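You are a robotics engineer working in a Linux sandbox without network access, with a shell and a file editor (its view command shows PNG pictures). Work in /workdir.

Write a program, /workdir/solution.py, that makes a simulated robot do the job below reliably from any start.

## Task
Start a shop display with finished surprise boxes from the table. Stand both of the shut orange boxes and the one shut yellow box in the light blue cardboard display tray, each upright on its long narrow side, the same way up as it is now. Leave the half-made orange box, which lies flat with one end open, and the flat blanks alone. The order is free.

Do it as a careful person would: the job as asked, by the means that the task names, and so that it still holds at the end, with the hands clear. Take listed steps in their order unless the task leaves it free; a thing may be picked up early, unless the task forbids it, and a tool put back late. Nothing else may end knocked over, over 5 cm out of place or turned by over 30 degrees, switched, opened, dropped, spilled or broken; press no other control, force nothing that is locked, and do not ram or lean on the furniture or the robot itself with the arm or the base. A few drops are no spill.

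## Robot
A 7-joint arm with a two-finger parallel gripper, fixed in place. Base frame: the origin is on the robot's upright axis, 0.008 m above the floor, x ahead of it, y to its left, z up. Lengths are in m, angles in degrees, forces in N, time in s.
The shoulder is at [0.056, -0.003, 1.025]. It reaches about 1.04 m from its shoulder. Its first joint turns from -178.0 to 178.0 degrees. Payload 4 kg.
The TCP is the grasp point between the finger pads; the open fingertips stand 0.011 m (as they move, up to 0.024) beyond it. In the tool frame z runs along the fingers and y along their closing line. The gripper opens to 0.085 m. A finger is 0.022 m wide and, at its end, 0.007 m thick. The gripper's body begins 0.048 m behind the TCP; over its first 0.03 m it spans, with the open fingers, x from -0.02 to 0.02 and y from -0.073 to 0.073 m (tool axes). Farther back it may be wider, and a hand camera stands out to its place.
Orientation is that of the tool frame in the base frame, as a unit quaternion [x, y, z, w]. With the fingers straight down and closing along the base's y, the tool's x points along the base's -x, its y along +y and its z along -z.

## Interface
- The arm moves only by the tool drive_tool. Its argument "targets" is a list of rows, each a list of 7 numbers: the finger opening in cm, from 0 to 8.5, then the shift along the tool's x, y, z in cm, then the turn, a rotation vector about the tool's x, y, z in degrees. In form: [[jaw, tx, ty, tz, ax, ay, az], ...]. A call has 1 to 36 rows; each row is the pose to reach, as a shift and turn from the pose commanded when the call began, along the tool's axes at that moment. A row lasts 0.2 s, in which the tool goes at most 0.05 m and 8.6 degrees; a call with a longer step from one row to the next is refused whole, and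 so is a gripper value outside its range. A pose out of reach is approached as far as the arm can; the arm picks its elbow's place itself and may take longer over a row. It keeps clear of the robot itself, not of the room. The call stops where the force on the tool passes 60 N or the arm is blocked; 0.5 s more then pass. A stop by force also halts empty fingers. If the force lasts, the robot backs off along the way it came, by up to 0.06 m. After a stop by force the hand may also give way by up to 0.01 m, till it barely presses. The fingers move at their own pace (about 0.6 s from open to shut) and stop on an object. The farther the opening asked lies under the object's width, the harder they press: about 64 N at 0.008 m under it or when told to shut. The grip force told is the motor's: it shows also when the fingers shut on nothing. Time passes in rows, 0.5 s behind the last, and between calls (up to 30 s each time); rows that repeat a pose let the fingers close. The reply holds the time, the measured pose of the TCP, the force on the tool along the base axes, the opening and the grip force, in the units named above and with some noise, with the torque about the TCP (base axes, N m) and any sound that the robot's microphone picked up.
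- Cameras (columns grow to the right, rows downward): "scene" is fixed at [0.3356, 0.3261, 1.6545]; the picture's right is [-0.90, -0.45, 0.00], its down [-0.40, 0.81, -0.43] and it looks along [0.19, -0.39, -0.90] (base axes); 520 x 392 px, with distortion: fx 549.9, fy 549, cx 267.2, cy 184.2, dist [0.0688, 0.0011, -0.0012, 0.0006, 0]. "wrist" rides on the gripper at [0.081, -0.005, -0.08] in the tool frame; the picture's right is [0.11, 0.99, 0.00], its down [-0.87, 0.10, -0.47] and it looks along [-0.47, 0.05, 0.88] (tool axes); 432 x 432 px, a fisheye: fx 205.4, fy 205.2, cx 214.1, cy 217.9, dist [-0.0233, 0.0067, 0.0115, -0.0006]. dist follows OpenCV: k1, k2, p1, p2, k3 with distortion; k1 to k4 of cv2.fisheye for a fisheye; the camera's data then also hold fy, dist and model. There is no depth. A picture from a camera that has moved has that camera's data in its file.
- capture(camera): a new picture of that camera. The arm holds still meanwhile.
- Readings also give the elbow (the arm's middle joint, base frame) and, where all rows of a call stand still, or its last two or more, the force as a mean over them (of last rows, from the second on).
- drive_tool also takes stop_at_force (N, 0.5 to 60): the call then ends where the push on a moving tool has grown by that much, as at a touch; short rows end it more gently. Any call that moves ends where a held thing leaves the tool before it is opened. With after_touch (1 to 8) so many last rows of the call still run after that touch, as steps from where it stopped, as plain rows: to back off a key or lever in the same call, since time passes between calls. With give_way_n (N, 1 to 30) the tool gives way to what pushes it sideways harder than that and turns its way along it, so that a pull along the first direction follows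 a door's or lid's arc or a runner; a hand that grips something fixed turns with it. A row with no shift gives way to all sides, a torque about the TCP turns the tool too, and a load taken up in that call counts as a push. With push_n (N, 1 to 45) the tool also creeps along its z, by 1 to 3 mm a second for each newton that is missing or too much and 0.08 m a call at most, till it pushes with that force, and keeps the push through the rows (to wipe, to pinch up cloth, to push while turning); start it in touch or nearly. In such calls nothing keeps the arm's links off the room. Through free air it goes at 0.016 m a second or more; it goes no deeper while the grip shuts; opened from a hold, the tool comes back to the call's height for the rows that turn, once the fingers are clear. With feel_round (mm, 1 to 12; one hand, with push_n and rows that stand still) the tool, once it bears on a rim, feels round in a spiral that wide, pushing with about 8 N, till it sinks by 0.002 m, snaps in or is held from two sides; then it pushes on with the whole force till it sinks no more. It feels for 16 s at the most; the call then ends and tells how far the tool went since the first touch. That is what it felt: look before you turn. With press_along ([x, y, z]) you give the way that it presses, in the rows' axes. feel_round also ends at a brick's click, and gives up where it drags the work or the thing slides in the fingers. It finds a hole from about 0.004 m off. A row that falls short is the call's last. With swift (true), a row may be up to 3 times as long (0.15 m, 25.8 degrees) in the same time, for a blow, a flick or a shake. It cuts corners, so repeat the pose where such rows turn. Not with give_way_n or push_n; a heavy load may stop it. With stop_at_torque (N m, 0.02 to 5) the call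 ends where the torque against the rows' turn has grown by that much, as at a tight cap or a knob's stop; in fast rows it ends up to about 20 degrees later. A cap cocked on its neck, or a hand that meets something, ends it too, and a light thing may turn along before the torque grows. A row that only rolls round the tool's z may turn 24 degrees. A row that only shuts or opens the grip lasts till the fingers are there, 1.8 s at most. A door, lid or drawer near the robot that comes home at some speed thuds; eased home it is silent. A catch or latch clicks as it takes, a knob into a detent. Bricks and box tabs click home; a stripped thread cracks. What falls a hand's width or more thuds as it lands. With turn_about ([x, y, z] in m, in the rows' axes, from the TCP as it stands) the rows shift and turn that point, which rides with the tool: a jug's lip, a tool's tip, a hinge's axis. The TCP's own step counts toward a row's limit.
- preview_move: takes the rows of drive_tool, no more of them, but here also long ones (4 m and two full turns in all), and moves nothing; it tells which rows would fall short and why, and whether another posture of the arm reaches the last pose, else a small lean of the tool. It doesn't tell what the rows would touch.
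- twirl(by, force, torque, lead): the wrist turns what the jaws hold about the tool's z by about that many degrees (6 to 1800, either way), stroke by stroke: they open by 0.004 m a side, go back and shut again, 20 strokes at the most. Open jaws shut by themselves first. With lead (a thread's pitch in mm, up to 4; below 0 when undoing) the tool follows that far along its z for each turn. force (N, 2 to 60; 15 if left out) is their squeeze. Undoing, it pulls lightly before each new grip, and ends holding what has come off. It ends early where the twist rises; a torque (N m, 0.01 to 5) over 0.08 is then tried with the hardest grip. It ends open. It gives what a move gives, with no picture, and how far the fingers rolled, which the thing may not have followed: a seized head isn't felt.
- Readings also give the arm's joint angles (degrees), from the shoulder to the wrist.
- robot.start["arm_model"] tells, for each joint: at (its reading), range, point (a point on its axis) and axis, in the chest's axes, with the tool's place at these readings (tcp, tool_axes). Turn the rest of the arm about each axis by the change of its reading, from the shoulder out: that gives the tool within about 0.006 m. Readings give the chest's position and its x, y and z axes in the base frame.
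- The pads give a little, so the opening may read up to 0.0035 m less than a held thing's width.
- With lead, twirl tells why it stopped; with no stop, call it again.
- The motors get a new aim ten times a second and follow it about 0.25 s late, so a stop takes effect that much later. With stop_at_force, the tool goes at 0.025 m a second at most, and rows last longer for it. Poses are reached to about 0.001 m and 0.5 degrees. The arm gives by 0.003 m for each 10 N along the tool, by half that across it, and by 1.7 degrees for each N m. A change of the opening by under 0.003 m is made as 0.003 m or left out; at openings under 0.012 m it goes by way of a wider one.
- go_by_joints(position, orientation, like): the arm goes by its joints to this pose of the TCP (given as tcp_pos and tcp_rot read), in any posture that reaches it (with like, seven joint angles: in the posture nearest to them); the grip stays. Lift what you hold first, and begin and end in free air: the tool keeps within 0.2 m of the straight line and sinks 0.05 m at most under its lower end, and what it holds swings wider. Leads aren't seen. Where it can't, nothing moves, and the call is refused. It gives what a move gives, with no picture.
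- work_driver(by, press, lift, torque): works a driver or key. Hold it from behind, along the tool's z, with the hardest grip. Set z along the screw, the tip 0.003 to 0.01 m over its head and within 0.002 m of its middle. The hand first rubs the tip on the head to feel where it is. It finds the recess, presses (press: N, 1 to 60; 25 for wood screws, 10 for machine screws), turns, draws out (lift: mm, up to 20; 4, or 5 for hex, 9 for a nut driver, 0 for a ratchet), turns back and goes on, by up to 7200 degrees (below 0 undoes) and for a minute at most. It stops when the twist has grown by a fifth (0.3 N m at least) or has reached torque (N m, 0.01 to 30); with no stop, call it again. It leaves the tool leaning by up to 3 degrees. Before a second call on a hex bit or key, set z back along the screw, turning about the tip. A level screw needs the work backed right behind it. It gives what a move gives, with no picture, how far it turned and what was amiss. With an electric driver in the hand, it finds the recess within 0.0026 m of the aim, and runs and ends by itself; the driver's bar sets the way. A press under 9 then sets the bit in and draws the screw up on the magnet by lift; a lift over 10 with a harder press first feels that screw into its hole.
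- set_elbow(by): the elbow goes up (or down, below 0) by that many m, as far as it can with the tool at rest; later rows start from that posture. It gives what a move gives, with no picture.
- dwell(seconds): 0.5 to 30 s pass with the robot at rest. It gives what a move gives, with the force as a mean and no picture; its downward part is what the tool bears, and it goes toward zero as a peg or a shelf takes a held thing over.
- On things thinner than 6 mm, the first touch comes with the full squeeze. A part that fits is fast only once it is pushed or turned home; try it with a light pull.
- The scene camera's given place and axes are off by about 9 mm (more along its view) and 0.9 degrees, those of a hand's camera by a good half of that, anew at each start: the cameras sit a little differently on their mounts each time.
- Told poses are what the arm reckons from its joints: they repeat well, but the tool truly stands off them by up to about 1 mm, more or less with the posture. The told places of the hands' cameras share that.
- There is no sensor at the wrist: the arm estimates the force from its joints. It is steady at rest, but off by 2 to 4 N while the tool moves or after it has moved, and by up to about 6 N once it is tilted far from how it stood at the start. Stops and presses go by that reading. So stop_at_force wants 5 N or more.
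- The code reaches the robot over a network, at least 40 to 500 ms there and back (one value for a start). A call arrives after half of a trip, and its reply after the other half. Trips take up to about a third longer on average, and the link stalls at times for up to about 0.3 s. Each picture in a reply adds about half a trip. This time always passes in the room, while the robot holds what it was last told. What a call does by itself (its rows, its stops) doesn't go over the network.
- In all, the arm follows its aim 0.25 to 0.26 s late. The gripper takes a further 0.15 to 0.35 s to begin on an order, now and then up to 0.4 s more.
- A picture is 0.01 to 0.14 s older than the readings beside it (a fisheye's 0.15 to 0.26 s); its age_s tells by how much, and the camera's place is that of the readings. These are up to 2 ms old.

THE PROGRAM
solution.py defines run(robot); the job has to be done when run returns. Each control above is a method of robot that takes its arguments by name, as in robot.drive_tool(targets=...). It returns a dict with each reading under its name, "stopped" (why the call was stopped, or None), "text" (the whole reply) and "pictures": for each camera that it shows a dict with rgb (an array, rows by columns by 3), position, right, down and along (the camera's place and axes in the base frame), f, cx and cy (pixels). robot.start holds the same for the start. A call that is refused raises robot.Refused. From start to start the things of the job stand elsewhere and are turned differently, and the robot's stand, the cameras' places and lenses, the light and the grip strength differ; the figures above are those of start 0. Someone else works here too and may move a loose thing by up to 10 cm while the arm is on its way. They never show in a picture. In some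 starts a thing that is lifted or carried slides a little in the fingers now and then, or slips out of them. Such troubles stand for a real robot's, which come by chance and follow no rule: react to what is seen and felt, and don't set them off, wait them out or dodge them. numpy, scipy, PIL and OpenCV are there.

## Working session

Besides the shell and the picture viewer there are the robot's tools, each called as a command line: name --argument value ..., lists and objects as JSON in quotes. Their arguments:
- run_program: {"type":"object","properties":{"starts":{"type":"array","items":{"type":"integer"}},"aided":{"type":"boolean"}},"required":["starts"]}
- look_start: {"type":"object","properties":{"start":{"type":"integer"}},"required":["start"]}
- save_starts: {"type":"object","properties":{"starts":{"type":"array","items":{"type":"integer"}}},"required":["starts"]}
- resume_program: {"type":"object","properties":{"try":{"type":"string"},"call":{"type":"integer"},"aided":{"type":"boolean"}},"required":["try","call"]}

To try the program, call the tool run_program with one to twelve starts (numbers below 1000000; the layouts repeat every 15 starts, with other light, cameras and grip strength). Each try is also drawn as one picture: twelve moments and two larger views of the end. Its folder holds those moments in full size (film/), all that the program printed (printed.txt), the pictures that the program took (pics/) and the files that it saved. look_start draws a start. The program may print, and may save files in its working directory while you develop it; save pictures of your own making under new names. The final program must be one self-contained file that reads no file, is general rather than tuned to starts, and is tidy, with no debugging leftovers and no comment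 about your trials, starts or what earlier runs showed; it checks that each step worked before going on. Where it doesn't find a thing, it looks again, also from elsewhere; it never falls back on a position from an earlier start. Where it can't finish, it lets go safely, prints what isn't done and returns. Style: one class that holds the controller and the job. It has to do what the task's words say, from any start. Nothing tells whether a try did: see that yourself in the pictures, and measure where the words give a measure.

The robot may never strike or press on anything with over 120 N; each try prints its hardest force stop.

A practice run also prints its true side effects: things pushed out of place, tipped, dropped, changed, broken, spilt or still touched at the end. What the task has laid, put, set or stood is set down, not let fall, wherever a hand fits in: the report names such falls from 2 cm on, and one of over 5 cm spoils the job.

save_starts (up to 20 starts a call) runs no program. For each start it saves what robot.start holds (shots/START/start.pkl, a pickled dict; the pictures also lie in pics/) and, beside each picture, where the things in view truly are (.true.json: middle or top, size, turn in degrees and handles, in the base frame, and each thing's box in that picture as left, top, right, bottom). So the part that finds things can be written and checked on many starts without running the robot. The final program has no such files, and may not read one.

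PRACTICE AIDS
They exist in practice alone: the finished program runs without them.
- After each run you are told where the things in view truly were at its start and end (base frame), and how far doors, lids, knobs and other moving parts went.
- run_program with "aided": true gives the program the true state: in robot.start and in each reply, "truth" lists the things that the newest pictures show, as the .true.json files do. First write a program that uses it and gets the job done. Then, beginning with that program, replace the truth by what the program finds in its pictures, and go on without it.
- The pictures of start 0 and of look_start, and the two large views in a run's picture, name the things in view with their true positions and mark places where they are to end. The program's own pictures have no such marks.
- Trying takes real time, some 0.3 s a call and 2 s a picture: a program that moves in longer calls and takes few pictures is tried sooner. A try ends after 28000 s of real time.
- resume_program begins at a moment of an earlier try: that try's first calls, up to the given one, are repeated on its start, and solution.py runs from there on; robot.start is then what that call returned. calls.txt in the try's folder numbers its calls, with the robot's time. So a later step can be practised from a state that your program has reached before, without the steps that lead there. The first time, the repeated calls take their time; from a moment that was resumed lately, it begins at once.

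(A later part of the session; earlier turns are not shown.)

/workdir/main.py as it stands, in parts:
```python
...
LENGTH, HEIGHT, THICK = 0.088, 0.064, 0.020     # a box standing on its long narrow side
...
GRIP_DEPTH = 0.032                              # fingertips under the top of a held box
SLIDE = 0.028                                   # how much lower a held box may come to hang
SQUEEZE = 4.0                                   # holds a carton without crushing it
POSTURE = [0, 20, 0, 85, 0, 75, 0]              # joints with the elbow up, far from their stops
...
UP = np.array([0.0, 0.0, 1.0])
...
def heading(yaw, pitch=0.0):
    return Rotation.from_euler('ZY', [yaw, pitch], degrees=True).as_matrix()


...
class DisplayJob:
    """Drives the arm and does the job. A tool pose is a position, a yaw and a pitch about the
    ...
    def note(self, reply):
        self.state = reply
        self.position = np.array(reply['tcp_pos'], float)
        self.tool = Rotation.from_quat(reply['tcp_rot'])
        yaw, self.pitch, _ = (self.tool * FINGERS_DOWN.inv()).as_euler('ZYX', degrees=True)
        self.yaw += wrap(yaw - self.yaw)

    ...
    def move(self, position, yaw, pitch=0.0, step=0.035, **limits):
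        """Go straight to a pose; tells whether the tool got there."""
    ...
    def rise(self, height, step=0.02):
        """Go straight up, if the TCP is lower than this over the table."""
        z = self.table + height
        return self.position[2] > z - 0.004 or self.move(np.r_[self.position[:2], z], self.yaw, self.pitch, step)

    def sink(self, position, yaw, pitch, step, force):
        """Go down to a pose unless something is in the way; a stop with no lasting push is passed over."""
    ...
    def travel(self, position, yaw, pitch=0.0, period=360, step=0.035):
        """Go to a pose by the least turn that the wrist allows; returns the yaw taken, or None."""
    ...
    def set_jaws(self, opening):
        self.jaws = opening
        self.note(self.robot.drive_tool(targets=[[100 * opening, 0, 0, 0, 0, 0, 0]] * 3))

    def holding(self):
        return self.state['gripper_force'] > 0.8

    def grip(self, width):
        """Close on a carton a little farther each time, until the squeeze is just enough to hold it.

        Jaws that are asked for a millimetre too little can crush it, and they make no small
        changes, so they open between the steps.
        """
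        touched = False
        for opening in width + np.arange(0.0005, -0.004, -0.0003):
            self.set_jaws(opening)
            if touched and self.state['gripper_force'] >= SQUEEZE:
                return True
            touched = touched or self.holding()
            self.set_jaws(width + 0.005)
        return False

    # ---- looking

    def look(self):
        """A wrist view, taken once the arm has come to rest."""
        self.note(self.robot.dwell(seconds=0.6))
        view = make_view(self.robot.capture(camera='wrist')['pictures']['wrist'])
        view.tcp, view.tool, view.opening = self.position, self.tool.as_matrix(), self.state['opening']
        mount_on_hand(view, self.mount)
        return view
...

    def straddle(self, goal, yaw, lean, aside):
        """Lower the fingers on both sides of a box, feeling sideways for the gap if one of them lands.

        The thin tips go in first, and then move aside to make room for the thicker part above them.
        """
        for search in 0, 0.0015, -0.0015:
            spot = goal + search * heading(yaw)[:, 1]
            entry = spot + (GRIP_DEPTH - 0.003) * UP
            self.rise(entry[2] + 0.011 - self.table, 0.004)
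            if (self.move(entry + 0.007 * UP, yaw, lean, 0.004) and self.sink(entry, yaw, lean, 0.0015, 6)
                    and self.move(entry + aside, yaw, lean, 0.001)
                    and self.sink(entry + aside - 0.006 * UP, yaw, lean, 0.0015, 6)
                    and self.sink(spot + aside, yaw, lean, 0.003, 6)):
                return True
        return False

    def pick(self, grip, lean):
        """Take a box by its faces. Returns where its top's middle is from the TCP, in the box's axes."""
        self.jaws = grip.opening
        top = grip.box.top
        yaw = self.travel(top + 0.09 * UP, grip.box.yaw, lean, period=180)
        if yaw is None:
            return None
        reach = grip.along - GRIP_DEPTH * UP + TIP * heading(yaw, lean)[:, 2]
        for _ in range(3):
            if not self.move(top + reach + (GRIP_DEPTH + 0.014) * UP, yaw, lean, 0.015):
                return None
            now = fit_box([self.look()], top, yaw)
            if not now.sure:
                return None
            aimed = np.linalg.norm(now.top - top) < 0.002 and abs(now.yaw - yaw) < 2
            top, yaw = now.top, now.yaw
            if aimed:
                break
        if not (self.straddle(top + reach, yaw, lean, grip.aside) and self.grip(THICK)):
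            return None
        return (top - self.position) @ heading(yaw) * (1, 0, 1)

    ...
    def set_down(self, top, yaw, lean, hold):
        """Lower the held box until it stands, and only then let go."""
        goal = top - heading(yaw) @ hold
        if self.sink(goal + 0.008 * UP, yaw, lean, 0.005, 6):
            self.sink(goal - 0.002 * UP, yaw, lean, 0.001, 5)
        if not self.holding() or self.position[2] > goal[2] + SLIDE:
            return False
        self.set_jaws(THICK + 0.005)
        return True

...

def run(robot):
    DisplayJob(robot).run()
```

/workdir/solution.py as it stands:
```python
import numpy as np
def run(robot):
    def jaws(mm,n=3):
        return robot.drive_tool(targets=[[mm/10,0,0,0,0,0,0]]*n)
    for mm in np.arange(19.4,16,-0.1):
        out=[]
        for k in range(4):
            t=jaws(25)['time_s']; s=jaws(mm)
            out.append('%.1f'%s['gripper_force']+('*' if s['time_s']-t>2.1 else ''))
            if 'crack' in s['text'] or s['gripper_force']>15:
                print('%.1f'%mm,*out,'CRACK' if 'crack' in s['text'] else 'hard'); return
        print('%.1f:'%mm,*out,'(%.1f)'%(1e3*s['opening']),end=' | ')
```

resume_program --try "018_start2" --call 36

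```text
start 2: the program ran to its end; ended at 548 s after 272 calls; force stops 0; side effects: box orange is still touched; picture: runs/020_start2/film.png
truly, at the start (base frame, m): surprise box middle [0.673, 0.119, 0.78], turned -61.0 degrees; display tray top [0.722, -0.003, 0.749], turned -94.0 degrees; surprise box middle [0.644, 0.184, 0.78], turned -97.0 degrees; surprise box middle [0.58, -0.024, 0.78], turned -4.0 degrees
truly, at the end (base frame, m): surprise box middle [0.673, 0.119, 0.78], turned -62.0 degrees; display tray top [0.722, -0.003, 0.749], turned -94.0 degrees; surprise box middle [0.644, 0.184, 0.78], turned -97.0 degrees; surprise box middle [0.58, -0.024, 0.78], turned -4.0 degrees; surprise box middle [0.637, 0.24, 0.78], turned -95.0 degrees; yellow surprise box lid tab middle [0.591, 0.015, 0.78], turned to 90.0 degrees (shut 0.0, open 90.0); yellow surprise box lid middle [0.582, 0.021, 0.78], turned to 0.0 degrees (shut 0.0, open 100.0); surprise box middle [0.747, 0.241, 0.78], turned -84.0 degrees; display tray middle [0.722, -0.003, 0.801], turned -94.0 degrees; toy dinosaur middle [0.804, 0.11, 0.753], turned -106.0 degrees; surprise box middle [0.641, 0.268, 0.78], turned -91.0 degrees; surprise box middle [0.742, 0.271, 0.78], turned -83.0 degrees; toy car middle [0.802, 0.214, 0.753], turned 30.0 degrees; surprise box middle [0.64, 0.293, 0.78], turned -90.0 degrees; toy horse middle [0.836, 0.06, 0.752], turned -113.0 degrees; toy bottle middle [0.829, 0.027, 0.754], turned 43.0 degrees
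truly, parts that move: half-made box barcode panel turns from 1 (shut) to 179 (open) degrees: 90 at the start, 90 to 90 on the way, 90 at the end; half-made box top lid tab turns from 0 (shut) to 90 (open) degrees: 90 at the start, 90 to 90 on the way, 90 at the end; half-made box front panel turns from 1 (shut) to 179 (open) degrees: 90 at the start, 90 to 90 on the way, 90 at the end; half-made box bottom flap turns from 0 (shut) to 100 (open) degrees: 90 at the start, 90 to 90 on the way, 90 at the end; half-made box bottom flap tab turns from 0 (shut) to 90 (open) degrees: 0 at the start, 0 to 0 on the way, 0 at the end; half-made box side panel turns from 3 (shut) to 90 (open) degrees: 90 at the start, 90 to 90 on the way, 90 at the end; leftmost orange flat box blank front panel turns from 1 (shut) to 179 (open) degrees: 3 at the start, 3 to 3 on the way, 3 at the end; leftmost orange flat box blank top left dust flap turns from -30 (shut) to 110 (open) degrees: -0 at the start, -0 to -0 on the way, -0 at the end
19.4: 0.7 1.4 0.2 1.7 (20.1) | 19.3: 0.1 1.4 0.7 1.6 (20.1) | 19.2: 1.4 0.4 1.3 2.6 (20.1) | 19.1: 2.5 2.0 2.1 1.7 (20.1) | 19.0: 2.3 2.1 2.1 2.1 (20.1) | 18.9: 2.4 2.3 2.6 2.0 (20.1) | 18.8: 1.6 2.4 1.9 2.0 (20.1) | 18.7: 2.4 3.1 2.0 2.7 (20.1) | 18.6: 2.5 2.4 2.1 2.1 (20.1) | 18.5: 2.1 1.9 1.8 1.8 (20.1) | 18.4: 3.0* 3.1 2.7 2.7* (20.1) | 18.3: 2.3* 2.7* 2.0 3.0 (20.1) | 18.2: 3.3 2.7* 2.7* 3.4* (20.1) | 18.1: 4.9* 3.3 3.8 2.8 (20.1) | 18.0: 4.4 4.8* 4.5 2.6 (20.1) | 17.9: 3.8 5.2 4.8* 5.1 (19.6) | 17.8: 4.5 4.6 4.6 5.0 (19.6) | 17.7: 3.7 4.6 4.6 4.6 (19.6) | 17.6: 4.9 4.6 4.8 4.9 (19.6) | 17.5: 4.4 4.7 4.8 4.4 (19.6) | 17.4: 4.4 4.7 4.3 4.6 (19.6) | 17.3: 3.9 4.4 4.4 4.8 (19.6) | 17.2: 4.8 4.5 4.1 4.4 (19.6) | 17.1: 6.4 5.3 5.3 6.5 (19.6) | 17.0: 6.9 6.9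 7.0 6.7 (19.6) | 16.9: 6.5 5.9 6.5 6.4 (19.6) | 16.8: 6.9 6.3 6.1 6.5 (19.6) | 16.7: 6.2 6.6 6.3 7.4 (19.6) | 16.6: 7.5 7.2 7.2 7.2 (19.6) | 16.5: 7.1 6.9 7.0 7.1 (19.6) | 16.4: 6.6 7.0 6.8 7.5 (19.6) | 16.3: 7.3* 6.7* 7.2* 6.7* (19.6) | 16.2: 9.3 9.4 9.0 6.9 (19.6) | 16.1: 8.5 8.8* 8.8 9.1 (19.6) |
```

resume_program --try "018_start34" --call 37

```text
start 34: the program ran to its end; ended at 408 s after 202 calls; force stops 0; side effects: box orange is still touched; picture: runs/021_start34/film.png
truly, at the start (base frame, m): surprise box middle [0.65, 0.196, 0.776], turned 121.0 degrees; display tray top [0.746, 0.081, 0.745], turned -85.0 degrees; surprise box middle [0.641, 0.254, 0.776], turned -88.0 degrees; surprise box middle [0.605, 0.064, 0.776], turned -178.0 degrees; inner long carton flap middle [0.272, 0.311, 0.629], turned to 99.0 degrees (shut 0.0, open 110.0)
truly, at the end (base frame, m): surprise box middle [0.649, 0.197, 0.776], turned 121.0 degrees; display tray top [0.746, 0.081, 0.745], turned -85.0 degrees; surprise box middle [0.641, 0.254, 0.776], turned -88.0 degrees; surprise box middle [0.605, 0.064, 0.776], turned -178.0 degrees; leftmost orange surprise box lid tab middle [0.612, 0.183, 0.776], turned to 104.2 degrees (shut 0.0, open 90.0); leftmost orange surprise box lid middle [0.611, 0.173, 0.776], turned to 0.5 degrees (shut 0.0, open 100.0); surprise box middle [0.626, 0.309, 0.776], turned -86.0 degrees; surprise box middle [0.625, 0.337, 0.776], turned -82.0 degrees; surprise box middle [0.735, 0.326, 0.776], turned -75.0 degrees; display tray middle [0.746, 0.081, 0.796], turned -85.0 degrees; surprise box middle [0.62, 0.361, 0.776], turned -81.0 degrees; surprise box middle [0.725, 0.355, 0.776], turned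 -74.0 degrees; yellow surprise box lid middle [0.607, 0.019, 0.776], turned to 0.0 degrees (shut 0.0, open 100.0); toy dinosaur middle [0.833, 0.201, 0.749], turned -42.0 degrees; surprise box middle [0.618, 0.386, 0.776], turned -82.0 degrees; surprise box middle [0.717, 0.382, 0.776], turned -76.0 degrees
truly, parts that move: inner long carton flap turns from 0 (shut) to 110 (open) degrees: 99 at the start, 99 to 99 on the way, 99 at the end; half-made box barcode panel turns from 1 (shut) to 179 (open) degrees: 90 at the start, 90 to 90 on the way, 90 at the end; half-made box front panel turns from 1 (shut) to 179 (open) degrees: 90 at the start, 90 to 90 on the way, 90 at the end; half-made box top lid tab turns from 0 (shut) to 90 (open) degrees: 90 at the start, 90 to 90 on the way, 90 at the end; half-made box bottom flap turns from 0 (shut) to 100 (open) degrees: 90 at the start, 90 to 90 on the way, 90 at the end; half-made box bottom flap tab turns from 0 (shut) to 90 (open) degrees: 0 at the start, 0 to 0 on the way, 0 at the end; half-made box top lid turns from 0 (shut) to 100 (open) degrees: -0 at the start, -0 to -0 on the way, -0 at the end; leftmost orange flat box blank front panel turns from 1 (shut) to 179 (open) degrees: 3 at the start, 3 to 3 on the way, 3 at the end
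19.4: 1.4 1.4 0.2 4.8 (20.0) | 19.3: 2.6 1.8 1.2 0.8 (20.0) | 19.2: 5.8 2.3 6.0 2.4 (20.0) | 19.1: 6.8 2.5 6.7 2.5 (20.0) | 19.0: 5.6 1.8 6.8 3.2 (20.0) | 18.9: 7.1 7.5 3.6 7.0 (19.6) | 18.8: 8.2 3.4 7.0 8.4 (19.6) | 18.7: 9.0 9.0 8.3 8.8 (19.6) | 18.6: 8.6 8.7 9.8 4.2 (20.0) | 18.5: 7.5 8.8 9.4 9.7 (19.6) | 18.4: 9.1 9.6 9.1 10.2 (19.6) | 18.3: 9.5 10.2 9.5 9.3 (19.6) | 18.2: 9.9 9.7 8.9 9.9 (19.6) | 18.1: 10.3 10.3 10.5 9.7 (19.6) | 18.0: 9.2 10.1 9.4 8.9 (19.6) | 17.9: 8.9 9.3 9.8* 9.4 (19.6) | 17.8: 10.0 10.5 9.9 7.4* (18.8) | 17.7: 8.8 9.2 9.4 8.5 (18.8) | 17.6: 8.5 10.0 10.2 9.2 (18.8) | 17.5: 10.3 10.1 9.3 9.8 (18.8) | 17.4: 10.4 9.6 9.6 10.1 (18.8) | 17.3: 10.1 9.2 8.8 10.0* (18.8) | 17.2: 9.6 9.2 8.8 9.8 (18.8) | 17.1: 9.9 9.2 10.7 10.7 (18.8) | 17.0: 9.7 9.4 9.3 9.8 (18.8) | 16.9 15.4 hard
```

resume_program --try "016_start28" --call 34

```text
start 28: the program ran to its end; ended at 313 s after 176 calls; force stops 0; side effects: box orange is still touched; picture: runs/022_start28/film.png
truly, at the start (base frame, m): surprise box middle [0.638, 0.12, 0.774], turned -91.0 degrees; display tray top [0.747, -0.002, 0.743], turned -91.0 degrees; surprise box middle [0.66, 0.181, 0.774], turned -94.0 degrees; surprise box middle [0.605, -0.066, 0.774], turned 177.0 degrees; half-made box barcode panel middle [0.632, -0.157, 0.755], turned to 90.0 degrees (shut 1.0, open 179.0); half-made box top lid tab middle [0.678, -0.136, 0.764], turned to 90.0 degrees (shut 0.0, open 90.0); surprise box middle [0.65, 0.237, 0.774], turned -92.0 degrees; half-made box front panel middle [0.66, -0.171, 0.766], turned to 90.0 degrees (shut 1.0, open 179.0)
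truly, at the end (base frame, m): surprise box middle [0.638, 0.12, 0.775], turned -91.0 degrees; display tray top [0.747, -0.002, 0.743], turned -91.0 degrees; surprise box middle [0.66, 0.181, 0.774], turned -94.0 degrees; surprise box middle [0.605, -0.066, 0.774], turned 177.0 degrees; surprise box middle [0.65, 0.237, 0.774], turned -92.0 degrees; surprise box middle [0.652, 0.265, 0.774], turned -88.0 degrees; surprise box middle [0.76, 0.243, 0.774], turned -81.0 degrees; surprise box middle [0.65, 0.29, 0.774], turned -87.0 degrees; display tray middle [0.747, -0.002, 0.796], turned -91.0 degrees; surprise box middle [0.753, 0.273, 0.774], turned -80.0 degrees; surprise box middle [0.65, 0.315, 0.774], turned -88.0 degrees; surprise box middle [0.748, 0.301, 0.774], turned -82.0 degrees; surprise box middle [0.652, 0.339, 0.774], turned -88.0 degrees; toy horse middle [0.857, 0.102, 0.746], turned -101.0 degrees; surprise box middle [0.747, 0.326, 0.774], turned -80.0 degrees; toy bottle middle [0.853, 0.031, 0.748], turned -4.0 degrees
truly, parts that move: half-made box barcode panel turns from 1 (shut) to 179 (open) degrees: 90 at the start, 90 to 90 on the way, 90 at the end; half-made box top lid tab turns from 0 (shut) to 90 (open) degrees: 90 at the start, 90 to 90 on the way, 90 at the end; half-made box front panel turns from 1 (shut) to 179 (open) degrees: 90 at the start, 90 to 90 on the way, 90 at the end; half-made box top lid turns from 0 (shut) to 100 (open) degrees: -0 at the start, -0 to -0 on the way, -0 at the end; leftmost orange flat box blank front panel turns from 1 (shut) to 179 (open) degrees: 3 at the start, 3 to 3 on the way, 3 at the end; leftmost orange flat box blank top left dust flap turns from -30 (shut) to 110 (open) degrees: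 -0 at the start, -0 to -0 on the way, -0 at the end; half-made box bottom flap turns from 0 (shut) to 100 (open) degrees: 90 at the start, 90 to 90 on the way, 90 at the end; rightmost orange flat box blank top left dust flap turns from -30 (shut) to 110 (open) degrees: -0 at the start, -0 to -0 on the way, -0 at the end
19.4: 2.6 1.4 0.0 4.9 (20.1) | 19.3: 2.1 1.2 5.4 2.5 (20.1) | 19.2: 1.4 5.3 2.2 4.9 (20.1) | 19.1: 3.0 6.2 2.3 5.5 (20.1) | 19.0: 2.6 5.6 2.5 6.1 (20.1) | 18.9: 3.0 5.7 2.9 6.1 (20.1) | 18.8: 7.1 3.3 7.0 7.8 (19.5) | 18.7: 3.5 6.5 8.2 8.9 (19.5) | 18.6: 9.7 9.5 9.2 8.6 (19.5) | 18.5: 9.0 9.6 9.1 8.8 (19.5) | 18.4: 9.0 8.5 8.5 9.0 (19.5) | 18.3: 9.5 9.2 8.7 8.4 (19.5) | 18.2: 8.7 8.7 8.3 8.3 (19.5) | 18.1: 8.8 8.6 9.1 9.1 (19.5) | 18.0: 9.0 8.4 9.0 9.8 (19.5) | 17.9: 9.0 8.6 8.3 8.7 (19.5) | 17.8: 10.0 9.5 9.3 9.3 (19.5) | 17.7: 11.5* 9.7 9.8 9.4 (19.5) | 17.6: 11.2 9.9 9.3 8.9 (19.5) | 17.5: 10.8 9.2 11.5* 9.9 (19.5) | 17.4: 9.1 9.4 11.9* 9.4 (19.5) | 17.3 15.0 11.5 9.1 15.5 hard
```

resume_program --try "016_start23" --call 34

```text
start 23: the program ran to its end; ended at 209 s after 106 calls; force stops 0; side effects: box yellow broken; the hand isn't clear of box yellow; picture: runs/023_start23/film.png
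truly, at the start (base frame, m): surprise box middle [0.548, 0.111, 0.786], turned -89.0 degrees; display tray top [0.661, -0.007, 0.755], turned -89.0 degrees; surprise box middle [0.544, 0.157, 0.786], turned 79.0 degrees; surprise box middle [0.53, 0.003, 0.786], turned 17.0 degrees; surprise box middle [0.555, 0.33, 0.786], turned -86.0 degrees; surprise box middle [0.556, 0.357, 0.786], turned -86.0 degrees; surprise box middle [0.551, 0.408, 0.786], turned -87.0 degrees; surprise box middle [0.556, 0.383, 0.786], turned -87.0 degrees; surprise box middle [0.553, 0.306, 0.786], turned -86.0 degrees; surprise box middle [0.551, 0.433, 0.786], turned -88.0 degrees; surprise box middle [0.554, 0.281, 0.786], turned -85.0 degrees; surprise box middle [0.554, 0.457, 0.786], turned -89.0 degrees; surprise box middle [0.557, 0.256, 0.786], turned -86.0 degrees; rightmost orange surprise box lid middle [0.499, 0.165, 0.786], turned to 0.0 degrees (shut 0.0, open 100.0); surprise box middle [0.553, 0.482, 0.786], turned -89.0 degrees; surprise box middle [0.556, 0.228, 0.786], turned -90.0 degrees
truly, at the end (base frame, m): surprise box middle [0.548, 0.111, 0.786], turned -89.0 degrees; display tray top [0.661, -0.007, 0.755], turned -89.0 degrees; surprise box middle [0.544, 0.157, 0.786], turned 79.0 degrees; surprise box middle [0.53, 0.003, 0.786], turned 17.0 degrees; display tray middle [0.661, -0.007, 0.81], turned -89.0 degrees; half-made box top lid middle [0.599, -0.139, 0.766], turned to -0.0 degrees (shut 0.0, open 100.0); half-made box top lid tab middle [0.596, -0.144, 0.775], turned to 90.0 degrees (shut 0.0, open 90.0); rightmost orange surprise box lid middle [0.499, 0.165, 0.786], turned to 0.0 degrees (shut 0.0, open 100.0); half-made box barcode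 panel middle [0.551, -0.166, 0.766], turned to 90.0 degrees (shut 1.0, open 179.0); leftmost orange flat box blank barcode panel middle [0.633, -0.145, 0.755], turned to 3.0 degrees (shut 1.0, open 179.0); half-made box front panel middle [0.58, -0.179, 0.777], turned to 90.0 degrees (shut 1.0, open 179.0); leftmost orange flat box blank front panel middle [0.639, -0.167, 0.756], turned to 3.0 degrees (shut 1.0, open 179.0); leftmost orange flat box blank top left dust flap middle [0.682, -0.131, 0.755], turned to -0.0 degrees (shut -30.0, open 110.0); half-made box side panel middle [0.608, -0.193, 0.769], turned to 90.0 degrees (shut 3.0, open 90.0); surprise box middle [0.556, 0.228, 0.786], turned -90.0 degrees; rightmost orange flat box blank top left dust flap middle [0.655, -0.185, 0.758], turned to -0.0 degrees (shut -30.0, open 110.0)
truly, parts that move: rightmost orange surprise box lid turns from 0 (shut) to 100 (open) degrees: 0 at the start, 0 to 0 on the way, 0 at the end; yellow surprise box lid turns from 0 (shut) to 100 (open) degrees: 0 at the start, 0 to 2.9 on the way, 2.9 at the end; half-made box top lid tab turns from 0 (shut) to 90 (open) degrees: 90 at the start, 90 to 90 on the way, 90 at the end; half-made box barcode panel turns from 1 (shut) to 179 (open) degrees: 90 at the start, 90 to 90 on the way, 90 at the end; half-made box top lid turns from 0 (shut) to 100 (open) degrees: -0 at the start, -0 to -0 on the way, -0 at the end; half-made box front panel turns from 1 (shut) to 179 (open) degrees: 90 at the start, 90 to 90 on the way, 90 at the end; half-made box bottom flap turns from 0 (shut) to 100 (open) degrees: 90 at the start, 90 to 90 on the way, 90 at the end; half-made box bottom flap tab turns from 0 (shut) to 90 (open) degrees: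 0 at the start, 0 to 0 on the way, 0 at the end
19.4: 1.7 0.6 3.9 1.4 (19.9) | 19.3: 1.0 4.0 1.8 1.0 (19.9) | 19.2: 3.9 1.7 4.4 1.8 (19.9) | 19.1: 4.3 1.8 5.1 1.7 (19.9) | 19.0: 4.4 1.5 4.2 1.9 (19.9) | 18.9: 4.2 6.0 6.0 2.2 (19.9) | 18.8: 4.3 5.7 6.7 6.6 (19.6) | 18.7: 6.5 6.2 6.6 7.2 (19.6) | 18.6: 6.2 6.9 6.5 5.9 (19.6) | 18.5: 5.8 6.2 6.1 6.4 (19.6) | 18.4: 5.9 6.2 6.0 6.7 (19.6) | 18.3: 6.5 6.5 6.2 6.4 (19.6) | 18.2: 6.5 6.5 6.5 6.3 (19.6) | 18.1 59.6* hard
```

```bash
cd /workdir && python3 - <<'EOF'
s=open('main.py').read()
def between(a,b,new):
    global s
    i=s.index(a); j=s.index(b,i)
    s=s[:i]+new+s[j:]
between("    def grip(self, width):","    # ---- looking",'''    def grip(self):
        """Close on a box a little farther each time, until the squeeze is just enough to hold it.

        Jaws that are asked for over a millimetre too little can crush it, so from there on half the
        squeeze will do. They make no small changes, so they open between the steps.
        """
        opening = THICK + 0.0005
        while opening > THICK - 0.002:
            self.set_jaws(opening)
            under = self.state['opening'] - opening
            if self.state['gripper_force'] >= (SQUEEZE / 2 if under > 0.00095 else SQUEEZE):
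                return True
            opening -= 0.0001 if under > 0.00055 or self.state['gripper_force'] > SQUEEZE / 2 else 0.0003
            self.set_jaws(LOOSE)
        return False

''')
s=s.replace("self.grip(THICK)","self.grip()").replace("THICK + 0.005","LOOSE")
s=s.replace("SQUEEZE = 4.0 ","LOOSE = THICK + 0.005                           # opening that lets a box go\nSQUEEZE = 3.4 ")
open('main.py','w').write(s)
open('probe_tail.py','w').write('''
def run(robot):
    j=DisplayJob(robot); p=j.position.copy(); j.table=p[2]-0.055
    def show(tag):
        T=robot.capture(camera='wrist')['truth']
        b=min((t for t in T if t['name']=='surprise box'),key=lambda t:np.linalg.norm(t['centre']-j.position))
        print(tag,np.round(1e3*j.tool.inv().apply(b['centre']-j.position)),b['tilt'],j.state['gripper_force'],'thud' in j.state['text'])
    j.set_jaws(0.025)
    if MM: j.set_jaws(MM/1e3)
    else: j.grip()
    show('grip')
    j.rise(0.147,0.01); show('up')
    j.travel(j.position+(0.043,-0.164,0),j.yaw-32,0,step=0.018); show('over')
    j.travel(j.position-(0.043,-0.164,0),j.yaw+32,0,step=0.018); show('back')
''')
EOF
(cat main.py probe_tail.py; echo MM=0) > solution.py
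```

```text
(no output)
```

resume_program --try "018_start2" --call 36 --aided true

```text
start 2: the program ran to its end; ended at 95 s after 23 calls; force stops 0; side effects: box orange is still touched; picture: runs/024_start2/film.png
truly, at the start (base frame, m): surprise box middle [0.673, 0.119, 0.78], turned -61.0 degrees; display tray top [0.722, -0.003, 0.749], turned -94.0 degrees; surprise box middle [0.644, 0.184, 0.78], turned -97.0 degrees; surprise box middle [0.58, -0.024, 0.78], turned -4.0 degrees
truly, at the end (base frame, m): surprise box middle [0.673, 0.12, 0.87], turned -62.0 degrees; display tray top [0.722, -0.003, 0.749], turned -94.0 degrees; surprise box middle [0.644, 0.184, 0.78], turned -97.0 degrees; surprise box middle [0.58, -0.024, 0.78], turned -4.0 degrees; surprise box middle [0.637, 0.24, 0.78], turned -95.0 degrees; yellow surprise box lid middle [0.582, 0.021, 0.78], turned to 0.0 degrees (shut 0.0, open 100.0); surprise box middle [0.747, 0.241, 0.78], turned -84.0 degrees; display tray middle [0.722, -0.003, 0.801], turned -94.0 degrees; surprise box middle [0.641, 0.268, 0.78], turned -91.0 degrees; toy dinosaur middle [0.804, 0.11, 0.753], turned -106.0 degrees; surprise box middle [0.742, 0.271, 0.78], turned -83.0 degrees; surprise box middle [0.64, 0.293, 0.78], turned -90.0 degrees; toy car middle [0.802, 0.214, 0.753], turned 30.0 degrees; surprise box middle [0.738, 0.3, 0.78], turned -85.0 degrees; toy horse middle [0.836, 0.06, 0.752], turned -113.0 degrees; toy bottle middle [0.829, 0.027, 0.754], turned 43.0 degrees
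truly, parts that move: yellow surprise box lid tab turns from 0 (shut) to 90 (open) degrees: 90 at the start, 90 to 90 on the way, 90 at the end; yellow surprise box lid turns from 0 (shut) to 100 (open) degrees: 0 at the start, 0 to 0 on the way, 0 at the end; leftmost orange flat box blank top left dust flap turns from -30 (shut) to 110 (open) degrees: -0 at the start, -0 to -0 on the way, -0 at the end; half-made box top lid tab turns from 0 (shut) to 90 (open) degrees: 90 at the start, 90 to 90 on the way, 90 at the end; half-made box top lid turns from 0 (shut) to 100 (open) degrees: -0 at the start, -0 to -0 on the way, -0 at the end; leftmost orange flat box blank barcode panel turns from 1 (shut) to 179 (open) degrees: 3 at the start, 3 to 3 on the way, 3 at the end; leftmost orange flat box blank front panel turns from 1 (shut) to 179 (open) degrees: 3 at the start, 3 to 3 on the way, 3 at the end; leftmost orange flat box blank top lid turns from 0 (shut) to 100 (open) degrees: 90 at the start, 90 to 90 on the way, 90 at the end
grip [ 1.  0. 24.] 0 2.5 False
up [ 1.  0. 23.] 1 2.3 False
over [ 1.  0. 23.] 0 2.4 False
back [ 2.  0. 24.] 1 1.9 False
```

```bash
cd /workdir && (cat main.py probe_tail.py; echo MM=16.1) > solution.py
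```

```text
(no output)
```

resume_program --try "018_start2" --call 36 --aided true

```text
start 2: the program ran to its end; ended at 74 s after 11 calls; force stops 0; side effects: box orange is still touched; picture: runs/025_start2/film.png
truly, at the start (base frame, m): surprise box middle [0.673, 0.119, 0.78], turned -61.0 degrees; display tray top [0.722, -0.003, 0.749], turned -94.0 degrees; surprise box middle [0.644, 0.184, 0.78], turned -97.0 degrees; surprise box middle [0.58, -0.024, 0.78], turned -4.0 degrees
truly, at the end (base frame, m): surprise box middle [0.673, 0.12, 0.868], turned -62.0 degrees; display tray top [0.722, -0.003, 0.749], turned -94.0 degrees; surprise box middle [0.644, 0.184, 0.78], turned -97.0 degrees; surprise box middle [0.58, -0.024, 0.78], turned -4.0 degrees; surprise box middle [0.637, 0.24, 0.78], turned -95.0 degrees; yellow surprise box lid middle [0.582, 0.021, 0.78], turned to 0.0 degrees (shut 0.0, open 100.0); surprise box middle [0.747, 0.241, 0.78], turned -84.0 degrees; display tray middle [0.722, -0.003, 0.801], turned -94.0 degrees; surprise box middle [0.641, 0.268, 0.78], turned -91.0 degrees; toy dinosaur middle [0.804, 0.11, 0.753], turned -106.0 degrees; surprise box middle [0.742, 0.271, 0.78], turned -83.0 degrees; surprise box middle [0.64, 0.293, 0.78], turned -90.0 degrees; toy car middle [0.802, 0.214, 0.753], turned 30.0 degrees; surprise box middle [0.738, 0.3, 0.78], turned -85.0 degrees; toy horse middle [0.836, 0.06, 0.752], turned -113.0 degrees; toy bottle middle [0.829, 0.027, 0.754], turned 43.0 degrees
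truly, parts that move: yellow surprise box lid tab turns from 0 (shut) to 90 (open) degrees: 90 at the start, 90 to 90 on the way, 90 at the end; yellow surprise box lid turns from 0 (shut) to 100 (open) degrees: 0 at the start, 0 to 0 on the way, 0 at the end; leftmost orange flat box blank top left dust flap turns from -30 (shut) to 110 (open) degrees: -0 at the start, -0 to -0 on the way, -0 at the end; half-made box top lid tab turns from 0 (shut) to 90 (open) degrees: 90 at the start, 90 to 90 on the way, 90 at the end; half-made box top lid turns from 0 (shut) to 100 (open) degrees: -0 at the start, -0 to -0 on the way, -0 at the end; leftmost orange flat box blank barcode panel turns from 1 (shut) to 179 (open) degrees: 3 at the start, 3 to 3 on the way, 3 at the end; leftmost orange flat box blank front panel turns from 1 (shut) to 179 (open) degrees: 3 at the start, 3 to 3 on the way, 3 at the end; leftmost orange flat box blank top lid turns from 0 (shut) to 100 (open) degrees: 90 at the start, 90 to 90 on the way, 90 at the end
grip [ 1.  0. 24.] 0 8.1 False
up [ 1.  0. 24.] 0 8.0 False
over [ 2.  0. 23.] 0 7.6 False
back [ 2. -1. 28.] 0 8.1 False
```

```bash
cd /workdir && python3 - <<'EOF'
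s=open('main.py').read()
def rep(a,b):
    global s
    assert s.count(a)==1,(s.count(a),a)
    s=s.replace(a,b)
def between(a,b,new):
    global s
    i=s.index(a); j=s.index(b,i)
    s=s[:i]+new+s[j:]
rep("""        return self.state['gripper_force'] > 0.8
""",'''        """Whether the shut jaws press on something; a reading that says no is taken again."""
        if self.jaws < LOOSE and self.state['gripper_force'] < 0.6:
            self.note(self.robot.dwell(seconds=0.5))
        return self.jaws < LOOSE and self.state['gripper_force'] >= 0.6
''')
between("    def straddle(self","    def pick(self",'''    def straddle(self, goal, yaw, lean, aside):
        """Lower the fingers on both sides of a box, feeling sideways for the gap if one of them lands.

        The thin tips go in first, and then move aside to make room for the thicker part above them.
        Where something lower than the box bars the rest of the way, a shallower grip will do.
        """
        for search in 0, 0.0015, -0.0015:
            spot = goal + search * heading(yaw)[:, 1]
            entry = spot + (GRIP_DEPTH - 0.003) * UP
            self.rise(entry[2] + 0.011 - self.table, 0.004)
            if (self.move(entry + 0.007 * UP, yaw, lean, 0.004) and self.sink(entry, yaw, lean, 0.0015, 6)
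                    and self.move(entry + aside, yaw, lean, 0.001)
                    and self.sink(entry + aside - 0.006 * UP, yaw, lean, 0.0015, 6)):
                return (self.sink(spot + aside, yaw, lean, 0.002, 6)
                        or self.move(self.position + 0.002 * UP, yaw, lean))
        return False

''')
open('main.py','w').write(s)
EOF
cat main.py tail.py > solution.py && python3 -c "import solution"
```

```text
(no output)
```

run_program --starts '[39,42]' --aided true

```text
start 39: the program ran to its end; ended at 258 s after 167 calls; force stops 0; side effects: none; picture: runs/026_start39/film.png
truly, at the start (base frame, m): surprise box middle [0.648, 0.109, 0.792], turned 105.0 degrees; display tray top [0.72, -0.015, 0.761], turned -92.0 degrees; surprise box middle [0.636, 0.168, 0.792], turned -95.0 degrees; surprise box middle [0.58, -0.042, 0.792], turned -2.0 degrees; surprise box middle [0.627, 0.302, 0.792], turned -89.0 degrees; surprise box middle [0.627, 0.277, 0.792], turned -88.0 degrees; surprise box middle [0.63, 0.326, 0.792], turned -89.0 degrees; surprise box middle [0.633, 0.353, 0.792], turned -89.0 degrees; surprise box middle [0.629, 0.252, 0.792], turned -89.0 degrees; surprise box middle [0.633, 0.379, 0.792], turned -90.0 degrees; surprise box middle [0.626, 0.224, 0.792], turned -93.0 degrees; surprise box middle [0.63, 0.404, 0.792], turned -90.0 degrees; surprise box middle [0.631, 0.429, 0.792], turned -91.0 degrees; surprise box middle [0.634, 0.453, 0.792], turned -92.0 degrees; surprise box middle [0.635, 0.478, 0.792], turned -92.0 degrees; leftmost orange surprise box lid middle [0.604, 0.097, 0.792], turned to -0.0 degrees (shut 0.0, open 100.0)
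truly, at the end (base frame, m): surprise box middle [0.717, -0.057, 0.793], turned 88.0 degrees; surprise box middle [0.718, -0.015, 0.793], turned 88.0 degrees; surprise box middle [0.721, 0.026, 0.793], turned -92.0 degrees; surprise box middle [0.736, 0.229, 0.792], turned -82.0 degrees; surprise box middle [0.73, 0.26, 0.792], turned -81.0 degrees; surprise box middle [0.626, 0.224, 0.792], turned -93.0 degrees; surprise box middle [0.629, 0.252, 0.792], turned -89.0 degrees; surprise box middle [0.725, 0.288, 0.792], turned -83.0 degrees; surprise box middle [0.627, 0.277, 0.792], turned -88.0 degrees; surprise box middle [0.724, 0.313, 0.792], turned -81.0 degrees; surprise box middle [0.627, 0.302, 0.792], turned -89.0 degrees; toy bicycle middle [0.835, 0.145, 0.762], turned -84.0 degrees; rightmost orange surprise box lid tab middle [0.679, -0.005, 0.793], turned to 90.0 degrees (shut 0.0, open 90.0); toy horse middle [0.828, 0.091, 0.763], turned -73.0 degrees; surprise box middle [0.725, 0.338, 0.792], turned -81.0 degrees; rightmost orange surprise box lid middle [0.673, -0.014, 0.793], turned to 0.0 degrees (shut 0.0, open 100.0)
truly, parts that move: leftmost orange surprise box lid turns from 0 (shut) to 100 (open) degrees: -0 at the start, -0 to -0 on the way, 0 at the end; yellow surprise box lid turns from 0 (shut) to 100 (open) degrees: 0 at the start, 0 to 0 on the way, 0 at the end; half-made box barcode panel turns from 1 (shut) to 179 (open) degrees: 90 at the start, 90 to 90 on the way, 90 at the end; half-made box top lid tab turns from 0 (shut) to 90 (open) degrees: 90 at the start, 90 to 90 on the way, 90 at the end; half-made box front panel turns from 1 (shut) to 179 (open) degrees: 90 at the start, 90 to 90 on the way, 90 at the end; half-made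 box top lid turns from 0 (shut) to 100 (open) degrees: -0 at the start, -0 to -0 on the way, -0 at the end; half-made box bottom flap turns from 0 (shut) to 100 (open) degrees: 90 at the start, 90 to 90 on the way, 90 at the end; half-made box bottom flap tab turns from 0 (shut) to 90 (open) degrees: 0 at the start, 0 to 0 on the way, 0 at the end
Done: all 3 boxes stand in the tray.

start 42: the program ran to its end; ended at 271 s after 170 calls; force stops 0; side effects: none; picture: runs/026_start42/film.png
truly, at the start (base frame, m): surprise box middle [0.678, 0.104, 0.773], turned -75.0 degrees; display tray top [0.733, -0.023, 0.742], turned -90.0 degrees; surprise box middle [0.699, 0.181, 0.773], turned -91.0 degrees; surprise box middle [0.615, -0.04, 0.773], turned -32.0 degrees; surprise box middle [0.632, 0.268, 0.773], turned -86.0 degrees; surprise box middle [0.635, 0.243, 0.773], turned -87.0 degrees; surprise box middle [0.633, 0.215, 0.773], turned -91.0 degrees; surprise box middle [0.632, 0.293, 0.773], turned -87.0 degrees; surprise box middle [0.634, 0.317, 0.773], turned -87.0 degrees; surprise box middle [0.636, 0.344, 0.773], turned -87.0 degrees; surprise box middle [0.636, 0.37, 0.773], turned -88.0 degrees; surprise box middle [0.632, 0.395, 0.773], turned -88.0 degrees; surprise box middle [0.633, 0.42, 0.773], turned -89.0 degrees; surprise box middle [0.73, 0.28, 0.773], turned -81.0 degrees; surprise box middle [0.736, 0.252, 0.773], turned -79.0 degrees; surprise box middle [0.729, 0.305, 0.773], turned -79.0 degrees
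truly, at the end (base frame, m): surprise box middle [0.731, -0.067, 0.775], turned -90.0 degrees; surprise box middle [0.732, -0.022, 0.775], turned 90.0 degrees; surprise box middle [0.731, 0.022, 0.775], turned -90.0 degrees; surprise box middle [0.743, 0.222, 0.773], turned -80.0 degrees; surprise box middle [0.736, 0.252, 0.773], turned -79.0 degrees; surprise box middle [0.73, 0.28, 0.773], turned -81.0 degrees; surprise box middle [0.729, 0.305, 0.773], turned -79.0 degrees; surprise box middle [0.633, 0.215, 0.773], turned -91.0 degrees; surprise box middle [0.635, 0.243, 0.773], turned -87.0 degrees; surprise box middle [0.632, 0.268, 0.773], turned -86.0 degrees; surprise box middle [0.729, 0.33, 0.773], turned -79.0 degrees; surprise box middle [0.632, 0.293, 0.773], turned -87.0 degrees; surprise box middle [0.729, 0.354, 0.773], turned -81.0 degrees; surprise box middle [0.634, 0.317, 0.773], turned -87.0 degrees; bottom green flat box blank bottom flap tab middle [0.851, 0.216, 0.743], turned to 0.0 degrees (shut 0.0, open 90.0); surprise box middle [0.636, 0.344, 0.773], turned -87.0 degrees
truly, parts that move: yellow surprise box lid turns from 0 (shut) to 100 (open) degrees: 0 at the start, 0 to 0 on the way, 0 at the end; half-made box barcode panel turns from 1 (shut) to 179 (open) degrees: 90 at the start, 90 to 90 on the way, 90 at the end; half-made box top lid tab turns from 0 (shut) to 90 (open) degrees: 90 at the start, 90 to 90 on the way, 90 at the end; half-made box front panel turns from 1 (shut) to 179 (open) degrees: 90 at the start, 90 to 90 on the way, 90 at the end; half-made box top lid turns from 0 (shut) to 100 (open) degrees: -0 at the start, -0 to -0 on the way, -0 at the end; half-made box bottom flap turns from 0 (shut) to 100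 (open) degrees: 90 at the start, 90 to 90 on the way, 90 at the end; half-made box bottom flap tab turns from 0 (shut) to 90 (open) degrees: 0 at the start, 0 to 0 on the way, 0 at the end; half-made box side panel turns from 3 (shut) to 90 (open) degrees: 90 at the start, 90 to 90 on the way, 90 at the end
Done: all 3 boxes stand in the tray.
```

```bash
cd /workdir && cat > corrupt.py <<'EOF'
# ======== development only: falsify beliefs, as if things had been moved
_old_next = DisplayJob.next_transfer
def _next(self):
    rng = self.__dict__.setdefault('rng', np.random.default_rng(int(self.table * 1e6)))
    n = len(self.tried)
    def kick(lo, hi):
        return heading(rng.uniform(0, 360))[:, 0] * rng.uniform(lo, hi)
    if n in (0, 3):
        d = kick(0.03, 0.1) if n else heading(rng.uniform(-50, 50))[:, 0] * 0.07
        self.tray.centre = self.tray.centre + d; self.tray.yaw += rng.uniform(-20, 20)
        print('tray off', d.round(3))
    step = _old_next(self)
    if n in (1, 4) and step:
        d = kick(0.01, 0.1); step[0].box.top = step[0].box.top + d
        print('box off', d.round(3))
    return step
DisplayJob.next_transfer = _next
EOF
cat main.py tail.py corrupt.py > solution.py && python3 -c "import solution"
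```

```text
(no output)
```

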